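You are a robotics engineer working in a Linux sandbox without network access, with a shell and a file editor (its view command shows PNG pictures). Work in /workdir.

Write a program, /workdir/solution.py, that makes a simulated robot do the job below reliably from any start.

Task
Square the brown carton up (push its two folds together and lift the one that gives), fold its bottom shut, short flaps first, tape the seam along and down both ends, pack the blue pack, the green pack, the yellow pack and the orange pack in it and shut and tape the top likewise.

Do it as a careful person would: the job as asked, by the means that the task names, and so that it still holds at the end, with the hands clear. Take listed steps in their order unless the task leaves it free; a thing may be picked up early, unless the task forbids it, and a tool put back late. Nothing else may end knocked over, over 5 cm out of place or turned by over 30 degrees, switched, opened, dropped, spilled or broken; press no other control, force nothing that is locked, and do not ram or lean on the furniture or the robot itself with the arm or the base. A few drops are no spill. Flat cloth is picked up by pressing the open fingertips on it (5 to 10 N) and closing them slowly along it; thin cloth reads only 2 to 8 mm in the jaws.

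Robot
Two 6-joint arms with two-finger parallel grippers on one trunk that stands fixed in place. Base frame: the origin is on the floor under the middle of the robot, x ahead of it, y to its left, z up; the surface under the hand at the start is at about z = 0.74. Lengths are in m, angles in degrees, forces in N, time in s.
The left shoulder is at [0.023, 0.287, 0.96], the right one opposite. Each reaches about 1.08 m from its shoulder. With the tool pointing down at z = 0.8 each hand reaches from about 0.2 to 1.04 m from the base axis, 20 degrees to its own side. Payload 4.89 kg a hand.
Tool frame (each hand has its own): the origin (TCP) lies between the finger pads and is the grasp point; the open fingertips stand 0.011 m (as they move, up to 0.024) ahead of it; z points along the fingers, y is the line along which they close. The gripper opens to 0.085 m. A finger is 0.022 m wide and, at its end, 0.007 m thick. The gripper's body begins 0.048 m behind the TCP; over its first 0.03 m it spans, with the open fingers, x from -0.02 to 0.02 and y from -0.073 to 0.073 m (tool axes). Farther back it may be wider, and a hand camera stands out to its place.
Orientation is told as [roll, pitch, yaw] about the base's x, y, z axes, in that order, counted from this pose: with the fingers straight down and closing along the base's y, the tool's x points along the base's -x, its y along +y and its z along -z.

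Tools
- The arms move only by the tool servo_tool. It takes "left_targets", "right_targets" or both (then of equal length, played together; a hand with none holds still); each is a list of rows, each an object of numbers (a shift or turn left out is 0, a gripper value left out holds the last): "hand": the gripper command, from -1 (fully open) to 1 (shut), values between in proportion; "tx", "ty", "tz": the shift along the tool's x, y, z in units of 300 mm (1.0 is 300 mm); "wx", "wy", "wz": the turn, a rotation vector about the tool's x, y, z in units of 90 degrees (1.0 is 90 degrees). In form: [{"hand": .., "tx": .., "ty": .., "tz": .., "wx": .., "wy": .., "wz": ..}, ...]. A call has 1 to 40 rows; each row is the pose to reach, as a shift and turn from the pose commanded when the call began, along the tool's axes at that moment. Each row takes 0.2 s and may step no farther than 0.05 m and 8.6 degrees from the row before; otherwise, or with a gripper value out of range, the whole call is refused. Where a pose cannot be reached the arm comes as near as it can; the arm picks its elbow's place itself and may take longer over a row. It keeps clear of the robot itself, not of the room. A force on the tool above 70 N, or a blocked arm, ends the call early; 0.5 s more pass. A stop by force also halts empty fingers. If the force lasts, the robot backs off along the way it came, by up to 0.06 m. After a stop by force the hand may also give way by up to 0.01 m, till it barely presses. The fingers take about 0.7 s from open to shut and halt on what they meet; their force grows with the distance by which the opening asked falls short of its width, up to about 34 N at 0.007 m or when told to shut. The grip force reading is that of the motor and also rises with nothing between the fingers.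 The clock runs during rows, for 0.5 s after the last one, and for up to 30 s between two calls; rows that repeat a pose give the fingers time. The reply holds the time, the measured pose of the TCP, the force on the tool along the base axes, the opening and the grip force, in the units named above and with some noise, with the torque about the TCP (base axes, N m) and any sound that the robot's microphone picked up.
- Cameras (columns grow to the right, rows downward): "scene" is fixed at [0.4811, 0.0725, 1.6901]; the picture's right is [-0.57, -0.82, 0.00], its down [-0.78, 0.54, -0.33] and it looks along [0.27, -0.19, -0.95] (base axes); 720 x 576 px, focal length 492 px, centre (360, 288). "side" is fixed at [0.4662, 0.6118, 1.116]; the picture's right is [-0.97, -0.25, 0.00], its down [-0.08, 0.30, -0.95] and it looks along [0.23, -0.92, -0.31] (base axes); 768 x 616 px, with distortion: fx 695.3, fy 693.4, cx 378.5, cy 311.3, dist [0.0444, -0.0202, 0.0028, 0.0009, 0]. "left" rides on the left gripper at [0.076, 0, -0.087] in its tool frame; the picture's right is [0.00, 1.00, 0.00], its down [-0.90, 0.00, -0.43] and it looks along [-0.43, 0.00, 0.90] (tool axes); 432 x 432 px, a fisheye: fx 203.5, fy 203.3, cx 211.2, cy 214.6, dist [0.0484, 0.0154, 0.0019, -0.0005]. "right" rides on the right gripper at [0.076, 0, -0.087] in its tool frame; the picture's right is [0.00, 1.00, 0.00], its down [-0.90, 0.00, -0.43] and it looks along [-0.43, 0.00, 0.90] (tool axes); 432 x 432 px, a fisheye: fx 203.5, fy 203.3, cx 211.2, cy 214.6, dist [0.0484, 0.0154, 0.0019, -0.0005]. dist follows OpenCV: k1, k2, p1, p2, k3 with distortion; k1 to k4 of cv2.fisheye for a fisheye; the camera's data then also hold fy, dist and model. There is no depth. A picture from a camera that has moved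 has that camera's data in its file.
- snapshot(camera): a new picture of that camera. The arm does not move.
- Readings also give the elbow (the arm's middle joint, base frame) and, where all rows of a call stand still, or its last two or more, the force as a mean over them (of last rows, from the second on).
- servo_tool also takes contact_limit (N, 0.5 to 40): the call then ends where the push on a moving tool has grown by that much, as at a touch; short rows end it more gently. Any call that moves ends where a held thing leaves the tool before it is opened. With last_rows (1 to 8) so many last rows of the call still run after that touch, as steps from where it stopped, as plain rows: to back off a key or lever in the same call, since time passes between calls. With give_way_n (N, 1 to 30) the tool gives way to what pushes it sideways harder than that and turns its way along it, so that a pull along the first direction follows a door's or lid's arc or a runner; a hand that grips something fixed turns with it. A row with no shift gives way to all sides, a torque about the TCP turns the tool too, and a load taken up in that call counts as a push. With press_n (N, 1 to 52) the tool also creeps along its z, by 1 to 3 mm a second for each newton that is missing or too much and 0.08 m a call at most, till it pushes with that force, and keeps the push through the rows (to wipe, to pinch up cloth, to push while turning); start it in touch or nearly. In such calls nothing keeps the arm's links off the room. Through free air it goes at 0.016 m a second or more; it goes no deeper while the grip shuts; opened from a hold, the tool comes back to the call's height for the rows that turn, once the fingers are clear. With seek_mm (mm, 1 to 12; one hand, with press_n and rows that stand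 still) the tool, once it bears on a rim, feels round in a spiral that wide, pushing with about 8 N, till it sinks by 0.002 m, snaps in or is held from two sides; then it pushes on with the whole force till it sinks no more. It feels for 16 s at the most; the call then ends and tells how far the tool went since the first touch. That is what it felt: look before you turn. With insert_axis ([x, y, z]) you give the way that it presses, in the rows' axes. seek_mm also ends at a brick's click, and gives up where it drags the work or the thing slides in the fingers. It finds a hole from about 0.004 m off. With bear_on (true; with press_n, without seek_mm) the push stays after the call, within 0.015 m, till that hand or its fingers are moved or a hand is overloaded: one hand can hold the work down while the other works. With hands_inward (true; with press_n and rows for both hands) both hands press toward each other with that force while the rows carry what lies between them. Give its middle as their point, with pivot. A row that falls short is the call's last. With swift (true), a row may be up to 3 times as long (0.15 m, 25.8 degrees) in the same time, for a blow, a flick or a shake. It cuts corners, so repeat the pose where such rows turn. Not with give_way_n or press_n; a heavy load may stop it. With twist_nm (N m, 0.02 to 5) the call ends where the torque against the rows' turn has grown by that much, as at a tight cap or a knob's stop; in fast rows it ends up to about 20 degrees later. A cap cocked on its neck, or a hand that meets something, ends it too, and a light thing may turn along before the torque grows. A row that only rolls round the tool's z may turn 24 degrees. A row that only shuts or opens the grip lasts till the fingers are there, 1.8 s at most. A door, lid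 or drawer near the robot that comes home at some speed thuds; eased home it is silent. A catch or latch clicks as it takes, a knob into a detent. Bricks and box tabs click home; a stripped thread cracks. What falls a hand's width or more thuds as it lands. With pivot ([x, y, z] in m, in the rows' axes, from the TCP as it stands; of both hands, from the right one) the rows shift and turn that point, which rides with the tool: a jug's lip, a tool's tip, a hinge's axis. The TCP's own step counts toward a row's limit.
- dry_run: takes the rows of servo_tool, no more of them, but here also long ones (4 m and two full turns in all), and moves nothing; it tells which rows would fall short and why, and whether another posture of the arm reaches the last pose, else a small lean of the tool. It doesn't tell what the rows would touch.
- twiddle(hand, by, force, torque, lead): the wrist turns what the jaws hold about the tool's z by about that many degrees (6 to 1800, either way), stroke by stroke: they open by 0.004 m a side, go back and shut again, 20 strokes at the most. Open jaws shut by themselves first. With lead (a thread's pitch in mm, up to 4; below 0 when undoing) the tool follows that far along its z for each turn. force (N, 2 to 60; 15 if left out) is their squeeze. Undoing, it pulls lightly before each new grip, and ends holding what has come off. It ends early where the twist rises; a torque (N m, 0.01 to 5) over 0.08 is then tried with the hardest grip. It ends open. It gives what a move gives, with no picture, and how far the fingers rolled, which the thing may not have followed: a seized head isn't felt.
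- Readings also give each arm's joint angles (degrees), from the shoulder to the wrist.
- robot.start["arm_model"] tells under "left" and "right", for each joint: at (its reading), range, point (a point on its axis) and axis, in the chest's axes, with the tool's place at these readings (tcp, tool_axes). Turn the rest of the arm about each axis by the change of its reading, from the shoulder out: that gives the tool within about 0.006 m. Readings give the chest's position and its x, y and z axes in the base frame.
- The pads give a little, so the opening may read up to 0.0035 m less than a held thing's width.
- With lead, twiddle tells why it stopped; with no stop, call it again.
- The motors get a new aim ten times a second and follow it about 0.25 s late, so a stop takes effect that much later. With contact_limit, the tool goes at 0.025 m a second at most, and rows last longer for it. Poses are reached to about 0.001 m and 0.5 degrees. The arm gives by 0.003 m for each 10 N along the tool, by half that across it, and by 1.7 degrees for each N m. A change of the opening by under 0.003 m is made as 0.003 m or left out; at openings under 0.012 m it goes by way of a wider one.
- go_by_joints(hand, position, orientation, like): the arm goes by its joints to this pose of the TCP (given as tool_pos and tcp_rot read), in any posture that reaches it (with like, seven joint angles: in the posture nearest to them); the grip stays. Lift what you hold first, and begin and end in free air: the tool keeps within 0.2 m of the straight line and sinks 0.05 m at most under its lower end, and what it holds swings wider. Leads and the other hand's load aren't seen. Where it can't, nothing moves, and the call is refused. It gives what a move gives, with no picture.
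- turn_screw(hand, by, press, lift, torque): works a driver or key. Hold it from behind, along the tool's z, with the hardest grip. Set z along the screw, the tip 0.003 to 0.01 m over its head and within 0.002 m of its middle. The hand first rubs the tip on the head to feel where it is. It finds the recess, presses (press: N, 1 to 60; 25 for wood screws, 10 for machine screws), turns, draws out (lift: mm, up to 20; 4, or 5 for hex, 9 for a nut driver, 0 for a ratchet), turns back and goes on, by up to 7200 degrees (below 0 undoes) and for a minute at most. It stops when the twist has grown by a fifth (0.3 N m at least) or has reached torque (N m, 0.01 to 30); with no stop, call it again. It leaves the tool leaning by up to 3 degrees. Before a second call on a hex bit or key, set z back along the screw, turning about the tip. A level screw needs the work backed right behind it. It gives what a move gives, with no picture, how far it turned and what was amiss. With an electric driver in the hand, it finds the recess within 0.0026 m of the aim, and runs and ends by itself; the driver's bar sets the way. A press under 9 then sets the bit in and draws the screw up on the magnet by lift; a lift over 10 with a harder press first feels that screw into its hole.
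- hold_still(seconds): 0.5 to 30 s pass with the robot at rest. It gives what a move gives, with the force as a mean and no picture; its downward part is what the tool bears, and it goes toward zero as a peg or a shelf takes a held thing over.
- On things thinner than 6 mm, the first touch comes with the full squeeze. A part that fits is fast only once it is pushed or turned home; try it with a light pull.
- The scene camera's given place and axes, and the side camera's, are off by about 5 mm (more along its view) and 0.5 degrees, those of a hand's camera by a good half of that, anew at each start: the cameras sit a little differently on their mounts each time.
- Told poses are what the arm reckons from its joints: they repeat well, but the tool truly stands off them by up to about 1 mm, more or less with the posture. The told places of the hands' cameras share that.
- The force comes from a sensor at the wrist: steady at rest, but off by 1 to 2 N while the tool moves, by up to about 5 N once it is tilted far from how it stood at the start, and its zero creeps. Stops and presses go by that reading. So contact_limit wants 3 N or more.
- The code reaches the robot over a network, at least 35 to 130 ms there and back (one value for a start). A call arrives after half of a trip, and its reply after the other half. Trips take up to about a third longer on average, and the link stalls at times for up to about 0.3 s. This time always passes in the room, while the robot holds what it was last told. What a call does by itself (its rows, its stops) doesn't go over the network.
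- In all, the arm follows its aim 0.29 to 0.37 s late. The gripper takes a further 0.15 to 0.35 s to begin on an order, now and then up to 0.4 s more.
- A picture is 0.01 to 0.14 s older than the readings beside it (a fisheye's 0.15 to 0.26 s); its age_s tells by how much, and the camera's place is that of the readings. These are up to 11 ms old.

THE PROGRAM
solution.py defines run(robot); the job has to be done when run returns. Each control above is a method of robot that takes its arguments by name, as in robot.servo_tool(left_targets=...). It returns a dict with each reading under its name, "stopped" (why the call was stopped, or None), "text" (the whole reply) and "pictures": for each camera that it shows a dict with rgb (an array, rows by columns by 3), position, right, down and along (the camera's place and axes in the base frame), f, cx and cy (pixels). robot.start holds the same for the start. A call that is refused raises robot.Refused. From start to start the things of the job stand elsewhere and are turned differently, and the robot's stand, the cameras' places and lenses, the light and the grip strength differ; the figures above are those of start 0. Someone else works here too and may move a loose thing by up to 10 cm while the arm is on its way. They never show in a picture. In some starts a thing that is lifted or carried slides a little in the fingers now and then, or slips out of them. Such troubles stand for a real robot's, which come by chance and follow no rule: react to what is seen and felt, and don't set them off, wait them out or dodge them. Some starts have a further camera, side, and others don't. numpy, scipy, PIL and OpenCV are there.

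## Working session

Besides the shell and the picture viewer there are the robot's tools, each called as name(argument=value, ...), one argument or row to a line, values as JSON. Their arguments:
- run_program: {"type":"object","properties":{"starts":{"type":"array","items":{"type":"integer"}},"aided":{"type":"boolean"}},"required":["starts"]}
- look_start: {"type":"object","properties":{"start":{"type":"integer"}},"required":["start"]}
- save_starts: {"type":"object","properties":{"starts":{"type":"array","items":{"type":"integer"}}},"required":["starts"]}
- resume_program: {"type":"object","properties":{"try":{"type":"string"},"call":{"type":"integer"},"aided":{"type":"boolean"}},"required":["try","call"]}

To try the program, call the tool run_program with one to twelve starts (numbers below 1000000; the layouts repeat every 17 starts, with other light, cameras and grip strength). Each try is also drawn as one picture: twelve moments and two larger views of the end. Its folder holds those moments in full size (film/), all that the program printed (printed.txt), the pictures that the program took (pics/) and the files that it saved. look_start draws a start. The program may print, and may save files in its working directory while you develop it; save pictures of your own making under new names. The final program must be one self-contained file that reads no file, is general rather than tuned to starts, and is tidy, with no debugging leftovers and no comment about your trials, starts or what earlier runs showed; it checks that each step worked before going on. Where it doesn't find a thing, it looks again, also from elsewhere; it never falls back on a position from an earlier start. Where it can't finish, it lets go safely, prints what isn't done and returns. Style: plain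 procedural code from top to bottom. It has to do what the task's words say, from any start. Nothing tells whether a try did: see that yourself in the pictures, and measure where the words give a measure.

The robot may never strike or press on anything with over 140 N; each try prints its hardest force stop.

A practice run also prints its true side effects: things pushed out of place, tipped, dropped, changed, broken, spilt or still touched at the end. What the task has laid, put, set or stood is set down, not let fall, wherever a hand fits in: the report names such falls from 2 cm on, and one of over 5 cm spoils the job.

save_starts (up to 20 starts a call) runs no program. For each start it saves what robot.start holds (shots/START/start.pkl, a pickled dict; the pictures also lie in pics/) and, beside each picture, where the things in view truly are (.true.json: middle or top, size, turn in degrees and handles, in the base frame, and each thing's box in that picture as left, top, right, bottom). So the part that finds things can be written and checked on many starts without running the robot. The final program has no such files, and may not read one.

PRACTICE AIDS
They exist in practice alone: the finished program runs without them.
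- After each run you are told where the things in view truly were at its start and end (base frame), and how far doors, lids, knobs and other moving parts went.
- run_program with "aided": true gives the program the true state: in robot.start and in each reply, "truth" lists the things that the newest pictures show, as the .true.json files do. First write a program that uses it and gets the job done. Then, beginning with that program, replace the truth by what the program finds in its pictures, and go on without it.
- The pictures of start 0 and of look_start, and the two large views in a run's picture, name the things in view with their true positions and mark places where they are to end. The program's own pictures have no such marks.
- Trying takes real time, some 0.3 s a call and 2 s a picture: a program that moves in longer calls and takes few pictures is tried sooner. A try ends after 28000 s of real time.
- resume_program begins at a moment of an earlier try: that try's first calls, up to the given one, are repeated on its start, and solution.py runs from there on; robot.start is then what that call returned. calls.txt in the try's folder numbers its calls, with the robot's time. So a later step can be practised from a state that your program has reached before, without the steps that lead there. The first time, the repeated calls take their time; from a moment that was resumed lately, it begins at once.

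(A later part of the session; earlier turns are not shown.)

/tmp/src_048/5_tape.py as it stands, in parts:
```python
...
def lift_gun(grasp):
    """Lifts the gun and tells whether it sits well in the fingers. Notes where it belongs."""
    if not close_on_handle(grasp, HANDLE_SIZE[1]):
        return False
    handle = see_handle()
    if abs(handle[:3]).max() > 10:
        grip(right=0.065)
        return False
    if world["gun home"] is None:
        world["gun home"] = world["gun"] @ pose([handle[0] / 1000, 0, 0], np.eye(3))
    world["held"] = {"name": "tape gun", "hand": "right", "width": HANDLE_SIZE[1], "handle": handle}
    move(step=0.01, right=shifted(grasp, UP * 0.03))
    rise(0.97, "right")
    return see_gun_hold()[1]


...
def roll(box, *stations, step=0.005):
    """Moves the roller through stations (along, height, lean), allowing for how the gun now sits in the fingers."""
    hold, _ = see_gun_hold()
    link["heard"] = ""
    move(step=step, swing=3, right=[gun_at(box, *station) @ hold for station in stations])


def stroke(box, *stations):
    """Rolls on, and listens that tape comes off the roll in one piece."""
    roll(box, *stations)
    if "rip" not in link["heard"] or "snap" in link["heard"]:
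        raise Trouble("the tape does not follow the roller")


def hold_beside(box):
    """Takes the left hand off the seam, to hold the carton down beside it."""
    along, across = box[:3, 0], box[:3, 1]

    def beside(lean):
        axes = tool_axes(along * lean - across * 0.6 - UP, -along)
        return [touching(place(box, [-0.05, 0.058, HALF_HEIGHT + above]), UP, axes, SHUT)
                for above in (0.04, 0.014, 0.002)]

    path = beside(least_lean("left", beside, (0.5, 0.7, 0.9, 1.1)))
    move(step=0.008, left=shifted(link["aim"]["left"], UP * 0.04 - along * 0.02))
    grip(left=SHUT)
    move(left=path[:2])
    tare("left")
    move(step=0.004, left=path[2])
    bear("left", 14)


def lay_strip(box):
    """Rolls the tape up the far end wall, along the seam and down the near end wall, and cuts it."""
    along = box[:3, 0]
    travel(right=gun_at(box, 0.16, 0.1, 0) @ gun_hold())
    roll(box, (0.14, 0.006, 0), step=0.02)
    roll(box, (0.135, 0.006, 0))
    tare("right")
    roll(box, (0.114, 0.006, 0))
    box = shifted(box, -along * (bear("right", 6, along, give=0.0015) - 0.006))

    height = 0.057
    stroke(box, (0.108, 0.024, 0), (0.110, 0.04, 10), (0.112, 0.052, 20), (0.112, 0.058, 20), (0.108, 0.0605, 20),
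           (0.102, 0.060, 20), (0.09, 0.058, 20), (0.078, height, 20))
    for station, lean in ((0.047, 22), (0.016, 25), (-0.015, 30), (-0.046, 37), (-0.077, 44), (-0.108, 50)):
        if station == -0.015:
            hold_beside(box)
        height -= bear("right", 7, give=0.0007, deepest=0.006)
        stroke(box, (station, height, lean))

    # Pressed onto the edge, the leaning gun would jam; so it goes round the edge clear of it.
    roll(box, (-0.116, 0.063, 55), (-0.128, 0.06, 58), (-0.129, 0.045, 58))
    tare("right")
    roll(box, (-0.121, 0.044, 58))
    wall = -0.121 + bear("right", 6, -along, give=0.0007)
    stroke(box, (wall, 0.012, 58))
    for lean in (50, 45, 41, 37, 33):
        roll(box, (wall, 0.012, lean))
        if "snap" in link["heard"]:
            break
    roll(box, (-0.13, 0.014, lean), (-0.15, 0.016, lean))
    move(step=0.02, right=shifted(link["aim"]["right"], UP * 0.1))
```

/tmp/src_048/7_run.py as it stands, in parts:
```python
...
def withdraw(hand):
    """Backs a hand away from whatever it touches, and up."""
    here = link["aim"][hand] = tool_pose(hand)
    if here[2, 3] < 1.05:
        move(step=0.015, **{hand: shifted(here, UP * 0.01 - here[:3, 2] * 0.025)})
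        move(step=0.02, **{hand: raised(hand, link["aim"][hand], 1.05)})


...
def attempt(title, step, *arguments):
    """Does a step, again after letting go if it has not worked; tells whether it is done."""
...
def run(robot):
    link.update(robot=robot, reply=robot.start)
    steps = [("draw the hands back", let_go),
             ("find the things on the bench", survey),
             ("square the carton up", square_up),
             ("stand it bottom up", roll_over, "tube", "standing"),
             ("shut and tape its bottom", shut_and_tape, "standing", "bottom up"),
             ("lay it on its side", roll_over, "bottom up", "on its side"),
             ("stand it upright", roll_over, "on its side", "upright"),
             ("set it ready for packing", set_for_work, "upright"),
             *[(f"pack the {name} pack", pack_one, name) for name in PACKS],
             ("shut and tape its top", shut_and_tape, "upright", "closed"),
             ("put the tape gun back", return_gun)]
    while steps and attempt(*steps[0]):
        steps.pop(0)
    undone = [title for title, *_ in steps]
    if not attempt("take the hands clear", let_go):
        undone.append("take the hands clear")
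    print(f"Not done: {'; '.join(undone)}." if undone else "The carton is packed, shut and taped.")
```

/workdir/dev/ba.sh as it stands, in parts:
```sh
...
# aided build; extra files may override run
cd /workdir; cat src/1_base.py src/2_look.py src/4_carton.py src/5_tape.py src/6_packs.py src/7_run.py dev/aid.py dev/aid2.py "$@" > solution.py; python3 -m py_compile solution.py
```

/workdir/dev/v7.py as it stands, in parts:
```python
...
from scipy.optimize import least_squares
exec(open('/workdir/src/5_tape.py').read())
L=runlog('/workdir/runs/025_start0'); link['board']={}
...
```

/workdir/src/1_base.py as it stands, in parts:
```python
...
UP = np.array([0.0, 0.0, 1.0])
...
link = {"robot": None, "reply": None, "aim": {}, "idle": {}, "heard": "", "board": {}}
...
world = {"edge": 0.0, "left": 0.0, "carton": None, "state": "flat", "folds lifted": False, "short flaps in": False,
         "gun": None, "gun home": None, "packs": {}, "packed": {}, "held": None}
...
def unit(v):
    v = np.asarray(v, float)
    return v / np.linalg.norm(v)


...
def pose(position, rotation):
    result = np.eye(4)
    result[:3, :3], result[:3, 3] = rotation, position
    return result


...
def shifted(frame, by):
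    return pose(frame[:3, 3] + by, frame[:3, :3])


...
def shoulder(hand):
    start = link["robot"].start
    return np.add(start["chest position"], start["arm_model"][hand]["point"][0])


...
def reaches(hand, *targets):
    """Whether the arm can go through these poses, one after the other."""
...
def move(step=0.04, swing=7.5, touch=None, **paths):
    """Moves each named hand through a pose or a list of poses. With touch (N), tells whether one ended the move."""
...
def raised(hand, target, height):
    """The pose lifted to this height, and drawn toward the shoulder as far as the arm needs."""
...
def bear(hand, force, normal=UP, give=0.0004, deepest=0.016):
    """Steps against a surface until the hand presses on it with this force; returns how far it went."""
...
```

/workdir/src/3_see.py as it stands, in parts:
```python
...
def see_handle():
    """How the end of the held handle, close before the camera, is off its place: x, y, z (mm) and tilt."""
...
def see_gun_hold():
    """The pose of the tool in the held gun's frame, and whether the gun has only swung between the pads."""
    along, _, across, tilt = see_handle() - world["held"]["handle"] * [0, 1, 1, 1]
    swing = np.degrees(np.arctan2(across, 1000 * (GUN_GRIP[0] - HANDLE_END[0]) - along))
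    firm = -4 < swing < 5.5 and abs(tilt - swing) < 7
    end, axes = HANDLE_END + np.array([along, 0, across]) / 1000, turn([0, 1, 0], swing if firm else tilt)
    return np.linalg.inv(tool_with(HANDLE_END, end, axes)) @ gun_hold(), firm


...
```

```bash
cd /workdir; cat src/4_carton.py; cat dev/wall.py dev/top.py dev/aid3.py
```

```text
# ---------------------------------------------------------------- room on the bench

def pack_balls(but=None):
    return [[*frame[:3, 3], np.hypot(*size[:2]) / 2] for name, (frame, size) in world["packs"].items() if name != but]


def gun_balls():
    parts = [(HUB, ROLL_RADIUS), (ROLLER, 0.02), (HANDLE_END, 0.015), (GUN_GRIP + [-0.03, 0, 0], 0.02)]
    return [[*place(world["gun"], point), radius] for point, radius in parts]


def lying_depth():
    """The x of a lying carton: at the bench's front, so that wrists below the bench's top have room."""
    return max(world["edge"] + 0.065, 0.6)


def opening_place(flat):
    """Where to slide the flat carton to have room for a hand at each fold; None if it lies well enough."""
    balls = pack_balls() + gun_balls()
    half = np.array([FLAT_LENGTH / 2, HALF_HEIGHT + FLAP, 0.1])
    x = lying_depth()

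    def merit(goal):
        way = min(clearance(between(flat, goal, share), half, balls) for share in (0.2, 0.4, 0.6, 0.8, 1.0))
        folds = clearance(goal, np.array([FLAT_LENGTH / 2 + 0.035, 0.04, 0.1]), balls)
        return (min(way, 0.015) + min(folds, 0.03) - 0.4 * abs(goal[0, 3] - x) - 0.03 * abs(goal[1, 3] + 0.17)
                - 0.0004 * abs(heading_of(goal) + 90))

    best = max((level_pose(x, y, heading) for y in np.arange(-0.5, 0.0, 0.01) for heading in (-100, -90, -80)),
               key=merit)
    return None if merit(flat) > merit(best) - 0.009 else best


def standing_place(state, heading):
    """Where the carton is set down: as near the robot's middle as the packs leave room for it and the hands."""
    x = lying_depth() if state in ("tube", "on its side") else max(world["edge"] + 0.115, 0.71)
    half = np.array([0.175, 0.125, 0.2] if state == "on its side" else [0.115, 0.085, 0.2])
    room = 0.045 if state == "upright" else 0.015
    wanted = -0.1 if world["packs"] else world["carton"][1, 3]

    def merit(goal):
        return (min(clearance(goal, half, pack_balls()), room) + min(clearance(goal, half, gun_balls()), 0.05)
                - 0.1 * abs(goal[1, 3] - wanted) - 2 * max(0, -0.31 - goal[1, 3]) * (state != "on its side"))

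    return max((level_pose(x, y, heading, CENTRE_HEIGHT[state]) for y in np.arange(-0.45, 0.0, 0.005)), key=merit)


# ---------------------------------------------------------------- squaring the carton up

def slide_flat(flat, goal):
    """Slides and turns the flat carton on the bench, under a fingertip of each hand."""
    spots = {"left": [-0.13, -0.015, FLAT_THICKNESS], "right": [0.09, -0.015, FLAT_THICKNESS]}
    leans = {"left": toward(-35) * 0.7, "right": toward(10) * 0.4}

    def fingers_on(frame, above):
        return {hand: touching(place(frame, spots[hand]) + UP * above, UP,
                               tool_axes(leans[hand] - UP, -leans[hand]), SHUT) for hand in HANDS}

    grip(left=SHUT, right=SHUT)
    come_down(0.92, **fingers_on(flat, 0.012))
    tare(*HANDS)
    move(step=0.004, **fingers_on(flat, 0.0))
    depths = {hand: bear(hand, 8) for hand in HANDS}
    # The fingertips creep on the board, so they go a little farther than the carton has to.
    way = [fingers_on(between(flat, goal, share), 0.0) for share in np.linspace(0, 1.1, 9)[1:]]
    move(step=0.01, **{hand: [shifted(step[hand], -UP * depths[hand]) for step in way] for hand in HANDS})
    rise(0.92, *HANDS)


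def push_folds(flat):
    """Pushes the two folds together, lifts the right one, and bends it past square against its spring."""
    u, v = flat[:3, 0], flat[:3, 1]
    hinge, wall, opening = np.array([0.03, 0.003]), 0.149, 0.05

    def drift(angle):
        return u * 0.06 * np.clip((angle - 50) / 35, 0, 1)

    def left(beyond, angle=0.0, height=0.001):
        axes = tool_axes(blend(blend(-UP, v, 20), u, np.clip((angle - 50) * 0.6, 0, 20)), -u)
        height += FINGER_WIDTH / 2 * abs(axes[2, 0]) + FINGER_THICKNESS * abs(axes[2, 1])
        return touching(place(flat, [-FLAT_LENGTH / 2 - beyond, 0, height]) + drift(angle), -u, axes, SHUT)

    def right(along, height, angle=0.0):
        axes = tool_axes(blend(-UP, u, np.interp(angle, [10, 86, 96, 120, 140], [0, 42, 55, 55, 45])), u)
        pad = [-FINGER_WIDTH / 2, 0, fingertips(opening) - 0.008]
        return tool_with(pad, place(flat, [along, 0, height]) + drift(angle), axes)

    def on_arc(angle, press):
        fold = hinge + wall * toward(angle)[:2]
        share = np.clip((angle - 70) / 15, 0, 1)
        outward = unit(unit(fold + [FLAT_LENGTH / 2, -hinge[1]]) * (1 - share) + np.array([0.2, 1]) * share)
        return right(*(fold - outward * press), angle)

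    grip(left=SHUT, right=opening)
    come_down(0.92, left=left(0.012, height=0.03), right=right(FLAT_LENGTH / 2 + 0.012, 0.04))
    tare(*HANDS)
    move(step=0.008, left=left(0.012), right=right(FLAT_LENGTH / 2 + 0.012, 0.009))
    if max(push_on(hand, UP) for hand in HANDS) > 12:
        raise Trouble("a finger has come down on the carton")
    move(step=0.003, left=left(-0.005), right=right(FLAT_LENGTH / 2 - 0.014, 0.009))
    world["folds lifted"] = True
    angles = (10, 20, 35, 50, 60, 70, 80, 86)
    move(step=0.01, left=[left(-0.003, angle) for angle in angles],
         right=[on_arc(angle, 0.011 if angle < 30 else 0.004 if angle < 60 else 0) for angle in angles])
    move(left=[shifted(link["aim"]["left"], UP * up - u * back) for up, back in ((0.05, 0.04), (0.22, 0.22))])
    # Bearing down on the fold keeps the carton from sliding, till it comes to its stop.
    move(step=0.008, right=[on_arc(*point) for point in ((90, 0.003), (96, 0.006), (104, 0.008), (115, 0.008),
                                                         (130, 0.005), (140, 0.003))])
    bent = push_on("right", UP) > 12
    move(step=0.01, right=[on_arc(angle, -0.003) for angle in (130, 115, 100, 90)])
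    move(step=0.02, right=shifted(link["aim"]["right"], UP * 0.03))
    rise(1.02, "right")
    if not bent:
        raise Trouble("the carton has not bent past square")
    return shifted(flat, drift(90) - u * 0.07 + UP * CENTRE_HEIGHT["tube"])


def square_up():
    """Slides the flat carton to where the hands have room, and opens it into a tube."""
    flat = see_carton("flat", reach=0.18)
    for _ in range(3):
        goal = opening_place(flat)
        if goal is None:
            break
        slide_flat(flat, goal)
        world["carton"] = goal
        flat = see_carton("flat")
    world.update(carton=push_folds(flat), state="tube")


# ---------------------------------------------------------------- turning the carton over

def squeezing(box, pitch, beyond):
    """Both hands at the carton's end walls, pitched about the seam; at pitch 0 they point down."""
    poses = {}
    for hand, side in zip(HANDS, (-1, 1)):
        outward = side * box[:3, 0]
        axes = tool_axes(blend(blend(-UP, -box[:3, 1], pitch), -outward, 30), outward)
        wall = box[:3, 3] + outward * (HALF_LENGTH + BOARD / 2 + beyond)
        poses[hand] = tool_with([-FINGER_WIDTH / 2, 0, fingertips(0.06)], wall, axes)
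    return poses


def over_ends(box, pitch):
    """Both hands in free air, on their way to or from the carton's end walls."""
    return {hand: raised(hand, target, box[2, 3] + 0.19) for hand, target in squeezing(box, pitch, 0.045).items()}


def carrying(box, goal, pitch, roll):
    """The paths of the two hands that carry the squeezed carton to the goal, rolling it away from the robot."""
    start = squeezing(box, pitch, -0.004)
    low, high = box[2, 3] - BENCH, goal[2, 3] - BENCH
    paths = {hand: [] for hand in HANDS}
    for share in np.linspace(0, 1, 13):
        frame = between(box, goal, share)
        frame[2, 3] = BENCH + 0.012 + blend(low, high, roll * share)
        motion = frame @ pose([0, 0, 0], turn([1, 0, 0], -roll * share)) @ np.linalg.inv(box)
        for hand in HANDS:
            paths[hand].append(motion @ start[hand])
    return paths


def pitch_for(box, goal, roll):
    """A pitch of the hands with which both arms can carry the carton to the goal, or None."""
    for pitch in (-70, -62, -78, -85) if roll else (-35, -25, -45, -15, -55):
        first, last = squeezing(box, pitch, 0.025), squeezing(goal, pitch + roll, 0.025)
        paths = carrying(box, goal, pitch, roll)
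        if (all(reaches(hand, first[hand], *paths[hand][::3], last[hand]) for hand in HANDS)
                and all(reaches(hand, over_ends(box, pitch)[hand], first[hand]) for hand in HANDS)
                and all(reaches(hand, last[hand], over_ends(goal, pitch + roll)[hand]) for hand in HANDS)):
            return pitch
    return None


def carry(box, goal, roll):
    """Squeezes the end walls, which also squares the carton, and moves it to the goal."""
    pitch = pitch_for(box, goal, roll)
    if pitch is None:
        raise Trouble("the carton is out of reach")
    grip(left=0.06, right=0.06)
    travel(**over_ends(box, pitch))
    if move(step=0.005, touch=12, **squeezing(box, pitch, 0.022)):
        raise Trouble("a hand has come down on the carton")
    tare(*HANDS)
    move(step=0.005, **squeezing(box, pitch, -0.004))
    if push_on("right", box[:3, 0]) - push_on("left", box[:3, 0]) < 8:
        raise Trouble("the carton is not between the hands")
    move(step=0.02, **carrying(box, goal, pitch, roll))
    move(step=0.005, **{hand: [squeezing(goal, pitch + roll, beyond)[hand] for beyond in (-0.004, 0.022)]
                        for hand in HANDS})
    move(**over_ends(goal, pitch + roll))
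    world["carton"] = goal


def roll_over(before, after):
    """Rolls the carton a quarter turn about its seam."""
    box = see_carton(before, after)
    headings = (-90, -80, -70) if after == "on its side" else (WORK_HEADING, -60, -75, -90)
    for _ in range(3):
        if world["state"] == after:
            return
        goals = [standing_place(after, heading) for heading in headings if abs(heading_of(box) + 90) < 18]
        goal = next((goal for goal in goals if pitch_for(box, goal, 90) is not None), None)
        if goal is None:
            carry(box, standing_place(before, -85), 0)
            box = see_carton(before)
        else:
            carry(box, goal, 90)
            box = see_carton(after, before)
    if world["state"] != after:
        raise Trouble("the carton has not rolled over")


def set_for_work(state):
    """Brings the carton to the place and heading at which it is folded and taped."""
    for _ in range(3):
        box, goal = see_carton(state), standing_place(state, WORK_HEADING)
        distance, angle = gap_between(box, goal)
        if distance < 0.025 and angle < 7:
            return box
        carry(box, goal, 0)
    raise Trouble("the carton does not stay in its place")


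# ---------------------------------------------------------------- folding

def on_flap(hinge, inward, angle, out, axes, opening, finger=0):
    """The tool pose that has a fingertip on the outer face of a flap, this far out from its hinge."""
    normal = blend(-inward, UP, angle)
    return touching(hinge + out * blend(UP, inward, angle) + normal * BOARD / 2, normal, axes, opening, finger)


def fold_short_flaps(box):
    """Folds both short flaps at once; the open right hand is left holding the two down."""
    along, across = box[:3, 0], box[:3, 1]
    upright = tool_axes(-UP, -across)

    def far(angle):
        hinge = place(box, [HALF_LENGTH, -0.03, SHORT_HINGE])
        return on_flap(hinge, -along, angle, 0.06, upright, OPEN, np.sign(upright[:, 1] @ along))

    def near(angle):
        hinge, out = place(box, [-HALF_LENGTH, -0.03, SHORT_HINGE]), np.interp(angle, [10, 80], [0.058, 0.028])
        return on_flap(hinge, along, angle, out, tool_axes(along * 0.8 - UP, -along), SHUT)

    grip(left=SHUT, right=OPEN)
    come_down(box[2, 3] + 0.19, left=near(-20), right=far(-20))
    tare(*HANDS)
    move(step=0.008, left=[near(angle) for angle in (0, 15, 30, 50, 70, 90, 97)],
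         right=[far(angle) for angle in (0, 15, 30, 42, 52, 62, 75, 85, 96)])
    if not 1.5 < push_on("right", UP) < 30:
        raise Trouble("the short flaps are not down")
    move(left=[shifted(near(97), UP * up - along * back) for up, back in ((0.03, 0.03), (0.12, 0.05))])


def fold_long_flap(hand, box, side, leans):
    """Folds one long flap with the shut fingers, pushing through the carton's middle, and bears on it."""
    along, inward = box[:3, 0], -side * box[:3, 1]
    hinge = place(box, [0, side * HALF_WIDTH, HALF_HEIGHT])

    def sweep(lean):
        axes = tool_axes(along * lean + inward * 0.42 - UP, -along if hand == "left" else -inward)
        path = [on_flap(hinge, inward, angle, np.interp(angle, [0, 90], [0.064, 0.053]), axes, SHUT)
                for angle in (-20, 0, 15, 30, 45, 60, 75, 90)]
        return [shifted(path[0], UP * 0.035)] + path

    path = sweep(least_lean(hand, sweep, leans))
    grip(**{hand: SHUT})
    if gap_between(link["aim"][hand], path[0])[0] > 0.3:
        travel(**{hand: raised(hand, path[0], box[2, 3] + 0.19)})
    move(**{hand: path[:2]})
    tare(hand)
    if move(step=0.008, touch=25, **{hand: path[2:]}):
        raise Trouble("a long flap jams")
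    bear(hand, 13)


def fold_flaps(box):
    """Folds the short flaps, then the long ones; the left hand is left holding both long ones down."""
    along, across = box[:3, 0], box[:3, 1]
    holding = not world["short flaps in"]
    if holding:
        fold_short_flaps(box)
    fold_long_flap("left", box, 1, (0.6, 0.8, 1.0, 1.2, 1.4))
    world["short flaps in"] = True
    if holding:
        box = shifted(box, -across * 0.006)
        move(step=0.02, right=[shifted(link["aim"]["right"], by) for by in (UP * 0.02, UP * 0.1 - across * 0.02)])
    fold_long_flap("right", box, -1, (-0.15,))

    opening, axes = 0.05, tool_axes(along * 0.7 - UP, -along)

    def astride(angle):
        out = np.interp(angle, [30, 90], [0.06, HALF_WIDTH - (opening + FINGER_THICKNESS) / 2])
        hinge = place(box, [-0.085, HALF_WIDTH, HALF_HEIGHT])
        return on_flap(hinge, -across, angle, out, axes, opening, np.sign(axes[:, 1] @ across))

    move(step=0.015, left=[shifted(link["aim"]["left"], UP * up + across * out)
                           for up, out in ((0.02, 0.005), (0.045, 0.03))])
    grip(left=opening)
    move(left=astride(20))
    tare("left")
    move(step=0.008, left=[astride(angle) for angle in (45, 60, 75, 90)])
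    bear("left", 10)
    rise(box[2, 3] + 0.19, "right")
    bear("left", 18)
    tips = place(tool_pose("left"), [0, 0, fingertips(opening)])
    if abs(tips[2] - box[2, 3] - HALF_HEIGHT - 0.008) > 0.012:
        raise Trouble("the long flaps are not flat")
    world["carton"] = box


import glob,re,sys,numpy as np
al=np.array([.707,-.707,0])
for d in sorted(sum((glob.glob('/workdir/runs/%s*'%a) for a in sys.argv[1:]),[])):
    M=[]
    for l in open(d+'/moves.txt'):
        m=re.match(r'(\d+) t(\d+) (.*?) \| l (\[.*?\]) F(\[.*?\]) g(\S+) r (\[.*?\]) F(\[.*?\]) g(\S+)(.*)',l)
        if m: M.append((m[3],np.array(eval(m[4])),np.array(eval(m[5])),np.array(eval(m[7])),np.array(eval(m[8])),m[10]))
    idx=[i for i,m in enumerate(M) if 'lay_strip' in m[0]]
    groups=np.split(idx,np.where(np.diff(idx)>3)[0]+1)
    for g in groups:
        S=[M[i] for i in range(g[0],g[-1]+1)]
        ln=[int(re.search(r'lay_strip:(\d+)',s[0])[1]) if 'lay_strip' in s[0] else 0 for s in S]; base=ln[0]
        k=[i for i,n in enumerate(ln) if n-base>=17]
        if not k: continue
        i0=k[0]; F0,P0=S[i0][4],S[i0][3]
        print(d[-9:],' '.join('%.0f/%.1f%s'%((s[3]-P0)@al*1000,-(s[4]-F0)@al,'r'*s[5].count('rip')+'S'*s[5].count('snap')) if 'bear' in s[0] or j==0 else '|%.1f%s'%(-(s[4]-F0)@al,'r'*s[5].count('rip')+'S'*s[5].count('snap')) for j,s in enumerate(S[i0+1:-2])),' L',S[i0][2].round(0),S[-3][2].round(0))
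import glob,re,sys,numpy as np
al=np.array([.707,-.707,0])
for d in sorted(sum((glob.glob('/workdir/runs/%s*'%a) for a in sys.argv[1:]),[])):
    M=[]
    for l in open(d+'/moves.txt'):
        m=re.match(r'(\d+) t(\d+) (.*?) \| l (\[.*?\]) F(\[.*?\]) g(\S+) r (\[.*?\]) F(\[.*?\]) g(\S+)(.*)',l)
        if m: M.append((m[3],np.array(eval(m[4])),np.array(eval(m[5])),np.array(eval(m[7])),np.array(eval(m[8])),m[10]))
    starts=[i for i,m in enumerate(M) if m[0].startswith('travel') and 'lay_strip' in m[0]]
    for i in starts:
        F0,P0=M[i+2][4],M[i+2][3]; o=[]; j=i+3; top=False
        while j<len(M) and 'lay_strip' in M[j][0] or 'hold_beside' in M[j][0]:
            s=M[j]; j+=1
            if 'hold_beside' in s[0]: continue
            snd='r'*s[5].count('rip')+'S'*s[5].count('snap')
            if 'stroke' in s[0] and (s[3]-P0)@al<-.08: top=True
            if not top: o.append('%.0f/%.1f%s'%(-(s[3]-P0)@al*1000,(s[4]-F0)@al,snd))
            elif 'stroke' in s[0]: o.append('|%.1f%s'%((s[4]-F0)[2],snd))
            elif s[0].startswith('roll'): break
        print(d[-9:],' '.join(o))

# ---------------------------------------------------------------- DEV: real vision, logged against the truth
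def snapshot(camera, raw=snapshot):
    return with_tints(raw(camera), camera)
def mm(F, G, mod=360): return "%.1f %.1f h%.1f" % (*((F - G)[:2, 3] * 1000), (heading_of(F) - heading_of(G) + mod / 2) % mod - mod / 2)
def note(*a): print("   >>", DEV["n"], *a, file=LOG)
def find_carton(picture, state, guess, reach, swing, raw=find_carton):
    s, F = raw(picture, state, guess, reach, swing); e = ""
    try: e = mm(F, true_carton(DEV["truth"], state))
    except Exception: pass
    note("carton", state, "%.2f" % s, F[:2, 3], "%.1f" % heading_of(F), "| moved", mm(F, guess), "| err", e, "slots %.2f" % slots_shown(picture, F) if state == "flat" else "", flap_text(DEV["truth"]))
    return s, F
def find_gun(picture, raw=find_gun):
    F = raw(picture); note("gun", None if F is None else (F[:2, 3], round(heading_of(F))), mm(F, true_thing(DEV["truth"], "red tape gun", 0)) if F is not None and "red tape gun" in DEV["truth"] else "")
    return F
def find_pack(picture, name, raw=find_pack):
    s, F, size = raw(picture, name); t = DEV["truth"].get(name + " pack")
    note(name, "%.2f" % s, "" if F is None else F[:3, 3], "" if size in (None, PACKS[name]) else size, t and F is not None and mm(F, true_thing(DEV["truth"], name + " pack", 0), 180), t and (t["centre"], t["tilt"]))
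    return s, F, size
def see_handle(raw=see_handle):
    q = raw(); t = DEV["truth"].get("red tape gun")
    r = None
    try:
        G = tool_pose("right") @ np.linalg.inv(gun_hold()); c = np.array(t["centre"]); h = np.array(t["handles"][0]); a = unit(G[:3, :3] @ DEV.get("hd", np.array([-.0935, -.016, 0]))); b = unit(h - c)
        G = pose(c, Rotation.from_rotvec(np.cross(a, b)).as_matrix() @ G[:3, :3]); B = np.linalg.inv(world["carton"]); r = "roller %s" % (place(B, place(G, ROLLER)) * 1000).round(0)
    except Exception: pass
    note("handle", q.round(1), t and ((place(gun_hold(), place(np.linalg.inv(tool_pose("right")), t["centre"])) * 1000).round(1), t["tilt"]), r)
    return q
def tape_shown(picture, box, a, b, raw=tape_shown):
    v = raw(picture, box, a, b); note("tape", v); return v
_attempt = attempt
def attempt(title, *a):
    DEV.setdefault("marks", {})[title] = (DEV["n"], pickle.loads(pickle.dumps(world)), dict(link["board"])); pickle.dump((DEV["marks"], link["robot"].start.get("arm_model")), open("marks.pkl", "wb")); print("== %d %s" % (DEV["n"], title), file=LOG)
    return _attempt(title, *a)
```

```bash
cd /workdir; cat src/2_look.py; cat dev/aid.py
```

```text
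# ---------------------------------------------------------------- cameras

def sample(picture, image, points):
    """The values of an image of this picture's size where the points appear; NaN outside it."""
    axes = np.transpose([picture["right"], picture["down"], picture["along"]])
    x, y, z = ((np.reshape(points, (-1, 3)) - picture["position"]) @ axes).T
    off = np.hypot(x, y) + 1e-9
    if picture.get("model") == "fisheye":
        angle = np.arctan2(off, z)
        scale = angle * np.polyval([*picture["dist"][::-1], 1], angle ** 2) / off
    else:
        scale = 1 / np.maximum(z, 1e-3)
    pixels = [picture["cy"] + picture.get("fy", picture["f"]) * y * scale, picture["cx"] + picture["f"] * x * scale]
    return ndimage.map_coordinates(image, pixels, order=1, cval=np.nan).reshape(np.shape(points)[:-1])


def rays(picture, pixels):
    """The directions in which the camera sees these pixels (column, row)."""
    lens = np.array([[picture["f"], 0, picture["cx"]], [0, picture.get("fy", picture["f"]), picture["cy"]], [0, 0, 1]])
    pixels = np.reshape(pixels, (-1, 1, 2)).astype(float)
    if picture.get("model") == "fisheye":
        flat = cv2.fisheye.undistortPoints(pixels, lens, np.array(picture["dist"], float))
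    else:
        flat = cv2.undistortPoints(pixels, lens, None)
    return flat[:, 0] @ np.array([picture["right"], picture["down"]]) + picture["along"]


def at_height(picture, pixels, height):
    """The points at this height over the bench that appear at these pixels."""
    directions, eye = rays(picture, pixels), np.asarray(picture["position"])
    return eye + directions * (BENCH + height - eye[2]) / np.minimum(directions[:, 2:], -1e-3)


def grid(*ranges):
    return np.stack(np.meshgrid(*ranges, indexing="ij"), axis=-1)


def with_tints(picture, camera):
    """Adds each pixel's light, whiteness, warmth and nearest tint. A camera's first picture must show the bench."""
    logs = np.log(cv2.GaussianBlur(picture["rgb"].astype(np.float32), (0, 0), 0.6) + 4)
    tint, light = logs[..., :2] - logs[..., 1:], logs.max(axis=2)
    if camera not in link["board"]:
        points = grid(np.arange(0.62, 0.95, 0.01), np.arange(-0.52, 0.0, 0.01), [BENCH]).reshape(-1, 3)
        layers = [cv2.blur(layer, (5, 5)) for layer in (*cv2.split(tint), light)]
        seen = np.column_stack([sample(picture, layer, points) for layer in layers])
        lit = seen[seen[:, 2] > np.nanpercentile(seen[:, 2], 80) - 0.5, :2]
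        warmest = lit[np.argsort(lit.sum(axis=1))][int(0.7 * len(lit)):int(0.9 * len(lit))]
        link["board"][camera] = np.median(warmest, axis=0)
    tint -= link["board"][camera]
    nearest = np.argmin([np.linalg.norm(tint - np.float32(known), axis=2) for _, *known in TINTS], axis=0)
    dark = light < np.log(20)
    return {**picture, "light": light, "white": logs.min(axis=2), "warmth": np.where(dark, -0.3, tint.sum(axis=2)),
            "tint": np.where(dark, 0, nearest)}


def coloured(picture, *names):
    return np.float32([name in names for name, *_ in TINTS])[picture["tint"]]


def snapshot(camera):
    return with_tints(link["robot"].snapshot(camera=camera)["pictures"][camera], camera)


def look_at(hand, point, distance, aside=0.0):
    """A picture of a point by the hand's camera, from as nearly above it as the arm reaches."""
    outward = turn(UP, aside) @ unit((point - shoulder(hand)) * [1, 1, 0])
    for lean in range(0, 70, 10):
        target = tool_with(HAND_CAMERA + distance * np.array([-0.1, 0, 1]), point,
                           tool_axes(blend(-UP, outward, lean), -outward))
        if reaches(hand, target):
            break
    shift, angle = gap_between(link["aim"][hand], target)
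    if shift > 0.03 or angle > 12:
        travel(**{hand: target})
    return snapshot(hand)


def search(what, hand, point, distance, find):
    """Looks at the point, then from elsewhere, till find gives a frame; then looks again from above that."""
    for offset in ((0, 0, 0), (0, 0.12, 0.05), None, (0, -0.12, 0.05), (-0.12, 0, 0.05), (0.06, 0, 0.08)):
        if offset is None:
            park(hand)
        frame = find(snapshot("scene") if offset is None else look_at(hand, point + offset, distance))
        if frame is not None and (offset != (0, 0, 0) or np.linalg.norm((frame[:3, 3] - point)[:2]) > 0.05):
            closer = find(look_at(hand, frame[:3, 3], distance))
            frame = frame if closer is None else closer
        if frame is not None:
            return frame
    raise Trouble(f"the {what} is not to be seen")


# ---------------------------------------------------------------- outlines

def outline_scores(picture, layers, block, places, width, rate):
    """For each place (x, y, heading) of a block, the mean rating of the layers' steps across its outline.

    A block is a matrix whose columns lead from its middle to three of its faces, and the height of that middle.
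    """
    eye = np.asarray(picture["position"])
    spans = Rotation.from_rotvec(np.radians(places[:, 2:]) * UP).as_matrix() @ block[0]
    centres = np.column_stack([places[:, :2], np.full(len(places), BENCH + block[1])])
    eye_in_block = np.linalg.solve(spans, (eye - centres)[..., None])[..., 0]
    which, edge = np.nonzero((eye_in_block[:, None] * BLOCK_EDGES > 1).sum(axis=2) == 1)
    outward, halves = (np.einsum("nij,nj->ni", spans[which], part[edge]) for part in (BLOCK_EDGES, BLOCK_EDGES == 0))
    sight = centres[which] + outward - eye
    normals = np.cross(halves, sight / np.linalg.norm(sight, axis=1, keepdims=True))
    lengths = np.linalg.norm(normals, axis=1) + 1e-9
    normals *= (np.sign((normals * outward).sum(axis=1)) * width / lengths)[:, None]
    points = (eye + sight)[:, None] + halves[:, None] * np.linspace(-0.9, 0.9, 9 if len(places) > 3000 else 36)[:, None]
    inside, outside = points - normals[:, None], points + normals[:, None]
    steps = np.array([sample(picture, layer, inside) - sample(picture, layer, outside) for layer in layers])
    ratings = rate(np.nan_to_num(steps))
    return np.bincount(which, ratings * lengths, len(places)) / (np.bincount(which, lengths, len(places)) + 1e-9)


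def mean_step(steps):
    return np.clip(steps, -1, 1).mean(axis=(0, 2))


def sharpness(steps):
    """Rates a step of either sign that runs along each third of an edge."""
    thirds = steps.reshape(*steps.shape[:2], 3, -1).mean(axis=3)
    return np.log1p(np.linalg.norm(thirds, axis=0) / 0.05).mean(axis=1)


def fit_block(picture, layers, block, guess, reach, swing, widths, rate=mean_step):
    """Searches round the guess, coarse to fine, for the level pose in which a block's outline fits; with its score."""
    steps = np.array([1, 1, np.degrees(1 / np.linalg.norm(block[0][:2].sum(axis=1)))]) * widths[0]
    counts = np.ceil(np.array([reach, reach, swing]) / steps)
    places = [*guess[:2, 3], heading_of(guess)] + grid(*[np.arange(-n, n + 1) for n in counts]).reshape(-1, 3) * steps
    top = np.array([*guess[:2, 3], BENCH + block[1] + block[0][2, 2]])
    pixel = np.linalg.norm(top - picture["position"]) / picture["f"]
    for width in np.maximum(widths, 1.2 * pixel):
        blurred = [cv2.GaussianBlur(layer.astype(np.float32), (0, 0), 0.4 * width / pixel) for layer in layers]
        scores = outline_scores(picture, blurred, block, places, width, rate)
        scores -= 0.04 * np.linalg.norm(places[:, :2] - guess[:2, 3], axis=1) / reach
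        best = places[np.argsort(-scores)[:20]]
        steps /= 2
        places = (best[:, None] + grid(*[(-1, 0, 1)] * 3).reshape(-1, 3) * steps).reshape(-1, 3)
        places = np.unique(places.round(6), axis=0)
    return scores.max(), level_pose(*best[0], block[1])


def patches(mask, least):
    """The convex outlines (pixels) of the mask's patches with at least this many pixels."""
    mask = cv2.morphologyEx(mask.astype(np.uint8), cv2.MORPH_CLOSE, np.ones((3, 3), np.uint8))
    hulls = [cv2.convexHull(line) for line in cv2.findContours(mask, cv2.RETR_EXTERNAL, cv2.CHAIN_APPROX_NONE)[0]]
    return [hull for hull in hulls if cv2.contourArea(hull) >= least]


def centre_and_area(picture, hull, height):
    moments = cv2.moments(at_height(picture, hull, height)[:, None, :2].astype(np.float32) * 1000)
    area = max(moments["m00"], 1e-9)
    return np.array([moments["m10"] / area / 1000, moments["m01"] / area / 1000, BENCH + height]), area / 1e6


# ---------------------------------------------------------------- DEV: truth in place of vision
import pickle, sys
np.set_printoptions(precision=4, suppress=True, linewidth=170)
DEV = {"n": 0, "log": [], "truth": {}, "fake": None, "seen": {}}
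_servo = servo
LOG = open("moves.txt", "w"); _print = print
def print(*a, file=None, **k):
    _print(*a, file=LOG, flush=True)
    if file is None: _print(*a)
def where():
    f = sys._getframe(2); out = []
    while f:
        if f.f_code.co_name not in ("move", "servo", "run", "<module>", "<dictcomp>") and f.f_code.co_filename == where.__code__.co_filename: out.append("%s:%d" % (f.f_code.co_name, f.f_lineno))
        f = f.f_back
    return " ".join(out[:3])
def servo(**a):
    r = _servo(**a); DEV["n"] += 1
    if DEV["fake"] is None:
        odd = [l[:150] for l in r["text"].split("\n") if l.startswith("heard") or "out of reach" in l]
        if True:
            print(file=LOG, flush=True, *["%d t%.0f %s |" % (DEV["n"], r["time"], where())], *["%s %s F%s g%.4f" % (h[0], r[h + "_tool_pos"], r[h + "_wrist_force"], r[h + "_finger_gap"]) for h in HANDS], *[(r["stopped"] or "")[:90]], *odd)
    return r
def snapshot(camera):
    r = link["robot"].snapshot(camera=camera); p = r["pictures"][camera]; DEV["n"] += 1; t = r.get("truth") or []
    if isinstance(t, dict): t = t.get("things", t)
    DEV["truth"] = {x["name"]: x for x in t}; DEV["seen"].update(DEV["truth"])
    if DEV["fake"] is None:
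        DEV["log"].append(dict(n=DEV["n"], cam=camera, where=where(), truth=DEV["truth"], world=pickle.loads(pickle.dumps(world)), tool={h: tool_pose(h) for h in HANDS}, gap={h: float(reading(h, "finger_gap")) for h in HANDS}))
        pickle.dump(DEV["log"], open("log.pkl", "wb"))
    return p
def true_carton(T, state):
    if state == "flat":
        if "brown carton" in T: t = T["brown carton"]; return level_pose(*t["centre"][:2], t["yaw"]) @ pose([.075, 0, 0], np.eye(3))
        t = T["brown carton inside"]; return level_pose(*t["top"][:2], t["yaw"]) @ pose([.075, .042, 0], np.eye(3))
    A = []; B = []
    for e, s in (("bottom", -1), ("top", 1)):
        for n, p in (("front", [0, s * .048, -.0768]), ("back", [0, s * .048, .0768]), ("left", [-.1068, s * .0435, 0]), ("right", [.1068, s * .0435, 0])):
            t = T.get(f"brown carton {n} {e} flap")
            if t: A.append(p); B.append(t["pivot"])
    for n, p in (("", [0, 0, -.0768]), (" back wall", [0, 0, .0768]), (" left wall", [-.1068, 0, 0]), (" right wall", [.1068, 0, 0])):
        t = T.get("brown carton" + n)
        if t: A.append(p); B.append(t["centre"])
    A = np.array(A); B = np.array(B); R = Rotation.align_vectors(B - B.mean(0), A - A.mean(0))[0].as_matrix()
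    c = B.mean(0) - R @ A.mean(0)
    F = level_pose(c[0], c[1], heading_of(R), c[2] - BENCH)
    return F
def flap_text(T):
    return {n.replace("brown carton ", "").replace(" flap", "").replace(" bottom", "B").replace(" top", "T"): t["now"] for n, t in T.items() if "now" in t and abs(t["now"]) > .9 and n[-9:] not in ("back wall", "left wall")}
def true_thing(T, name, height):
    t = T[name]; return level_pose(*t["centre"][:2], t["yaw"], height)
def say(tag, F, *more):
    if DEV["fake"] is None: print("   >>", tag, F[:3, 3], "%.1f" % heading_of(F), *more)
```

```bash
cd /workdir; cp -r src /tmp/src_049; cp -r src dev/src_049; python3 - <<'EOF'
import re
def sub(f,a,b):
    s=open(f).read(); assert s.count(a)==1,(f,a,s.count(a)); open(f,'w').write(s.replace(a,b))
# 1
sub('src/3_see.py','''    along, _, across, tilt = see_handle() - world["held"]["handle"] * [0, 1, 1, 1]
''','''    # The offset along the handle at the grasp is as likely the camera's as the gun's, so half of it counts.
    along, _, across, tilt = see_handle() - world["held"]["handle"] * [0.5, 1, 1, 1]
''')
sub('src/5_tape.py','''    if abs(handle[:3]).max() > 10:''','''    if np.any(abs(handle[:3]) > [16, 10, 10]):''')
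sub('src/5_tape.py','''world["gun"] @ pose([handle[0] / 1000, 0, 0], np.eye(3))''','''world["gun"]''')
# 2
sub('src/5_tape.py','''    bear("left", 14)''','''    bear("left", 22)''')
sub('src/5_tape.py','''    box = shifted(box, -along * (bear("right", 6, along, give=0.0015) - 0.006))

    height = 0.057
    stroke(box, (0.108, 0.024, 0), (0.110, 0.04, 10), (0.112, 0.052, 20), (0.112, 0.058, 20), (0.108, 0.0605, 20),
           (0.102, 0.060, 20), (0.09, 0.058, 20), (0.078, height, 20))
    for station, lean in ((0.047, 22), (0.016, 25), (-0.015, 30), (-0.046, 37), (-0.077, 44), (-0.108, 50)):
        if station == -0.015:
            hold_beside(box)
        height -= bear("right", 7, give=0.0007, deepest=0.006)
        stroke(box, (station, height, lean))
''','''    box = shifted(box, -along * (bear("right", 6.5, along, give=0.0015) - 0.0065))
    roll(box, (0.1075, 0.014, 0))

    height = 0.059
    stroke(box, (0.1075, 0.024, 0), (0.110, 0.04, 10), (0.112, 0.052, 20), (0.112, 0.058, 20), (0.108, 0.0605, 20),
           (0.099, height, 20))
    for station, lean in zip(np.linspace(0.0695, -0.108, 7), (20, 22, 26, 31, 37, 44, 50)):
        if -0.03 < station < 0:
            hold_beside(box)
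        height -= bear("right", 7.5, give=0.0007, deepest=0.007)
        stroke(box, (station, height, lean))
''')
sub('src/5_tape.py','''bear("right", 6, -along, give=0.0007)''','''bear("right", 7.5, -along, give=0.0007)''')
# 4, 5
sub('src/7_run.py','''        move(step=0.015, **{hand: shifted(here, UP * 0.01 - here[:3, 2] * 0.025)})
        move(step=0.02, **{hand: raised(hand, link["aim"][hand], 1.05)})
''','''        back = shifted(here, UP * 0.01 - here[:3, 2] * 0.025)
        if not reaches(hand, back):
            back = shifted(back, unit(shoulder(hand) - here[:3, 3]) * 0.025)
        move(step=0.015, **{hand: back})
        move(step=0.02, **{hand: raised(hand, back, 1.05)})
''')
sub('src/7_run.py','''             ("shut and tape its top", shut_and_tape, "upright", "closed"),
             ("put the tape gun back", return_gun)]
''','''             ("shut and tape its top", shut_and_tape, "upright", "closed")]
    tidying = [("let go", let_go), ("put the tape gun back", return_gun), ("take the hands clear", let_go)]
''')
sub('src/7_run.py','''    undone = [title for title, *_ in steps]
    if not attempt("take the hands clear", let_go):
        undone.append("take the hands clear")
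''','''    undone = [title for title, *_ in steps] + [title for title, step in tidying if not attempt(title, step)]
''')
EOF
cat dev/k2.py; time python3 dev/k3.py 1
```

```text
import sys,pickle,glob,re,time; sys.path.insert(0,'/workdir/dev')
for f in ('1_base','2_look','3_see','4_carton','5_tape','6_packs'): exec(compile(open(f'/workdir/src/{f}.py').read(),f,'exec'))
np.set_printoptions(precision=3,suppress=True,linewidth=150)
def load(run,n=None,mark=None):
    d=sorted(glob.glob('/workdir/runs/%s*'%run))[0]; s=int(d.split('start')[1])
    marks,am=pickle.load(open(d+'/marks.pkl','rb'))
    class R: start={"arm_model":am,"chest position":[0,0,.96],"chest axes":np.eye(3)}
    link['robot']=R
    if mark: w=[v for k,v in marks.items() if mark in k][0][1]
    else: w=[e for e in pickle.load(open(d+'/log.pkl','rb')) if e['n']<=n][-1]['world']
    world.update(w); link['board']=list(marks.values())[-1][2]; return d
import json
def pic(f):
    p=json.load(open(f[:-4]+'.json')); p['rgb']=cv2.imread(f)[...,::-1].copy()
    for k in ('position','right','down','along'): p[k]=np.array(p[k])
    cam=f[:-4].split('_')[-1]; return with_tints(p,cam)
0 [ 0.71 -0.2 ] b:R g:R y:R o:R
1 [ 0.753 -0.185] b:R g:R y:l12>(0.06,0.21)R o:R
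2 [ 0.71  -0.145] b:L g:L y:L o:R
3 [ 0.725 -0.1  ] b:L g:L y:L o:L
4 [ 0.755 -0.145] b:R g:l12>(0.06,0.20)R y:l12>(0.06,0.20)R o:l12>(0.06,0.20)R
5 [ 0.71 -0.11] b:L g:L y:L o:L
6 [ 0.717 -0.14 ] b:L g:L y:L o:R
7 [ 0.815 -0.18 ] b:R g:l-10>(0.06,0.21)R y:l12>(0.06,0.21)R o:NONE(0.30,0.00,h-66) slide l [-0.1   0.05] room 0.068L[2s]
8 [ 0.71 -0.1 ] b:L g:L y:L o:L
9 [ 0.71 -0.18] b:R g:L y:R o:l12>(0.06,0.15)R
10 [ 0.815 -0.31 ] b:R g:R y:R o:R
11 [ 0.71 -0.24] b:R g:R y:R o:R
12 [ 0.71  -0.275] b:R g:R y:R o:R
13 [ 0.71 -0.12] b:L g:L y:L o:L
14 [ 0.71 -0.1 ] b:L g:L y:L o:L
15 [ 0.711 -0.245] b:R g:R y:R o:l12>(0.06,0.21)R
16 [ 0.723 -0.16 ] b:R g:L y:l25>(0.06,0.22)R o:R
Counter({'direct': 58, 'relay': 9, 'none': 1})
real	0m10.132s
user	0m9.864s
sys	0m0.200s
```

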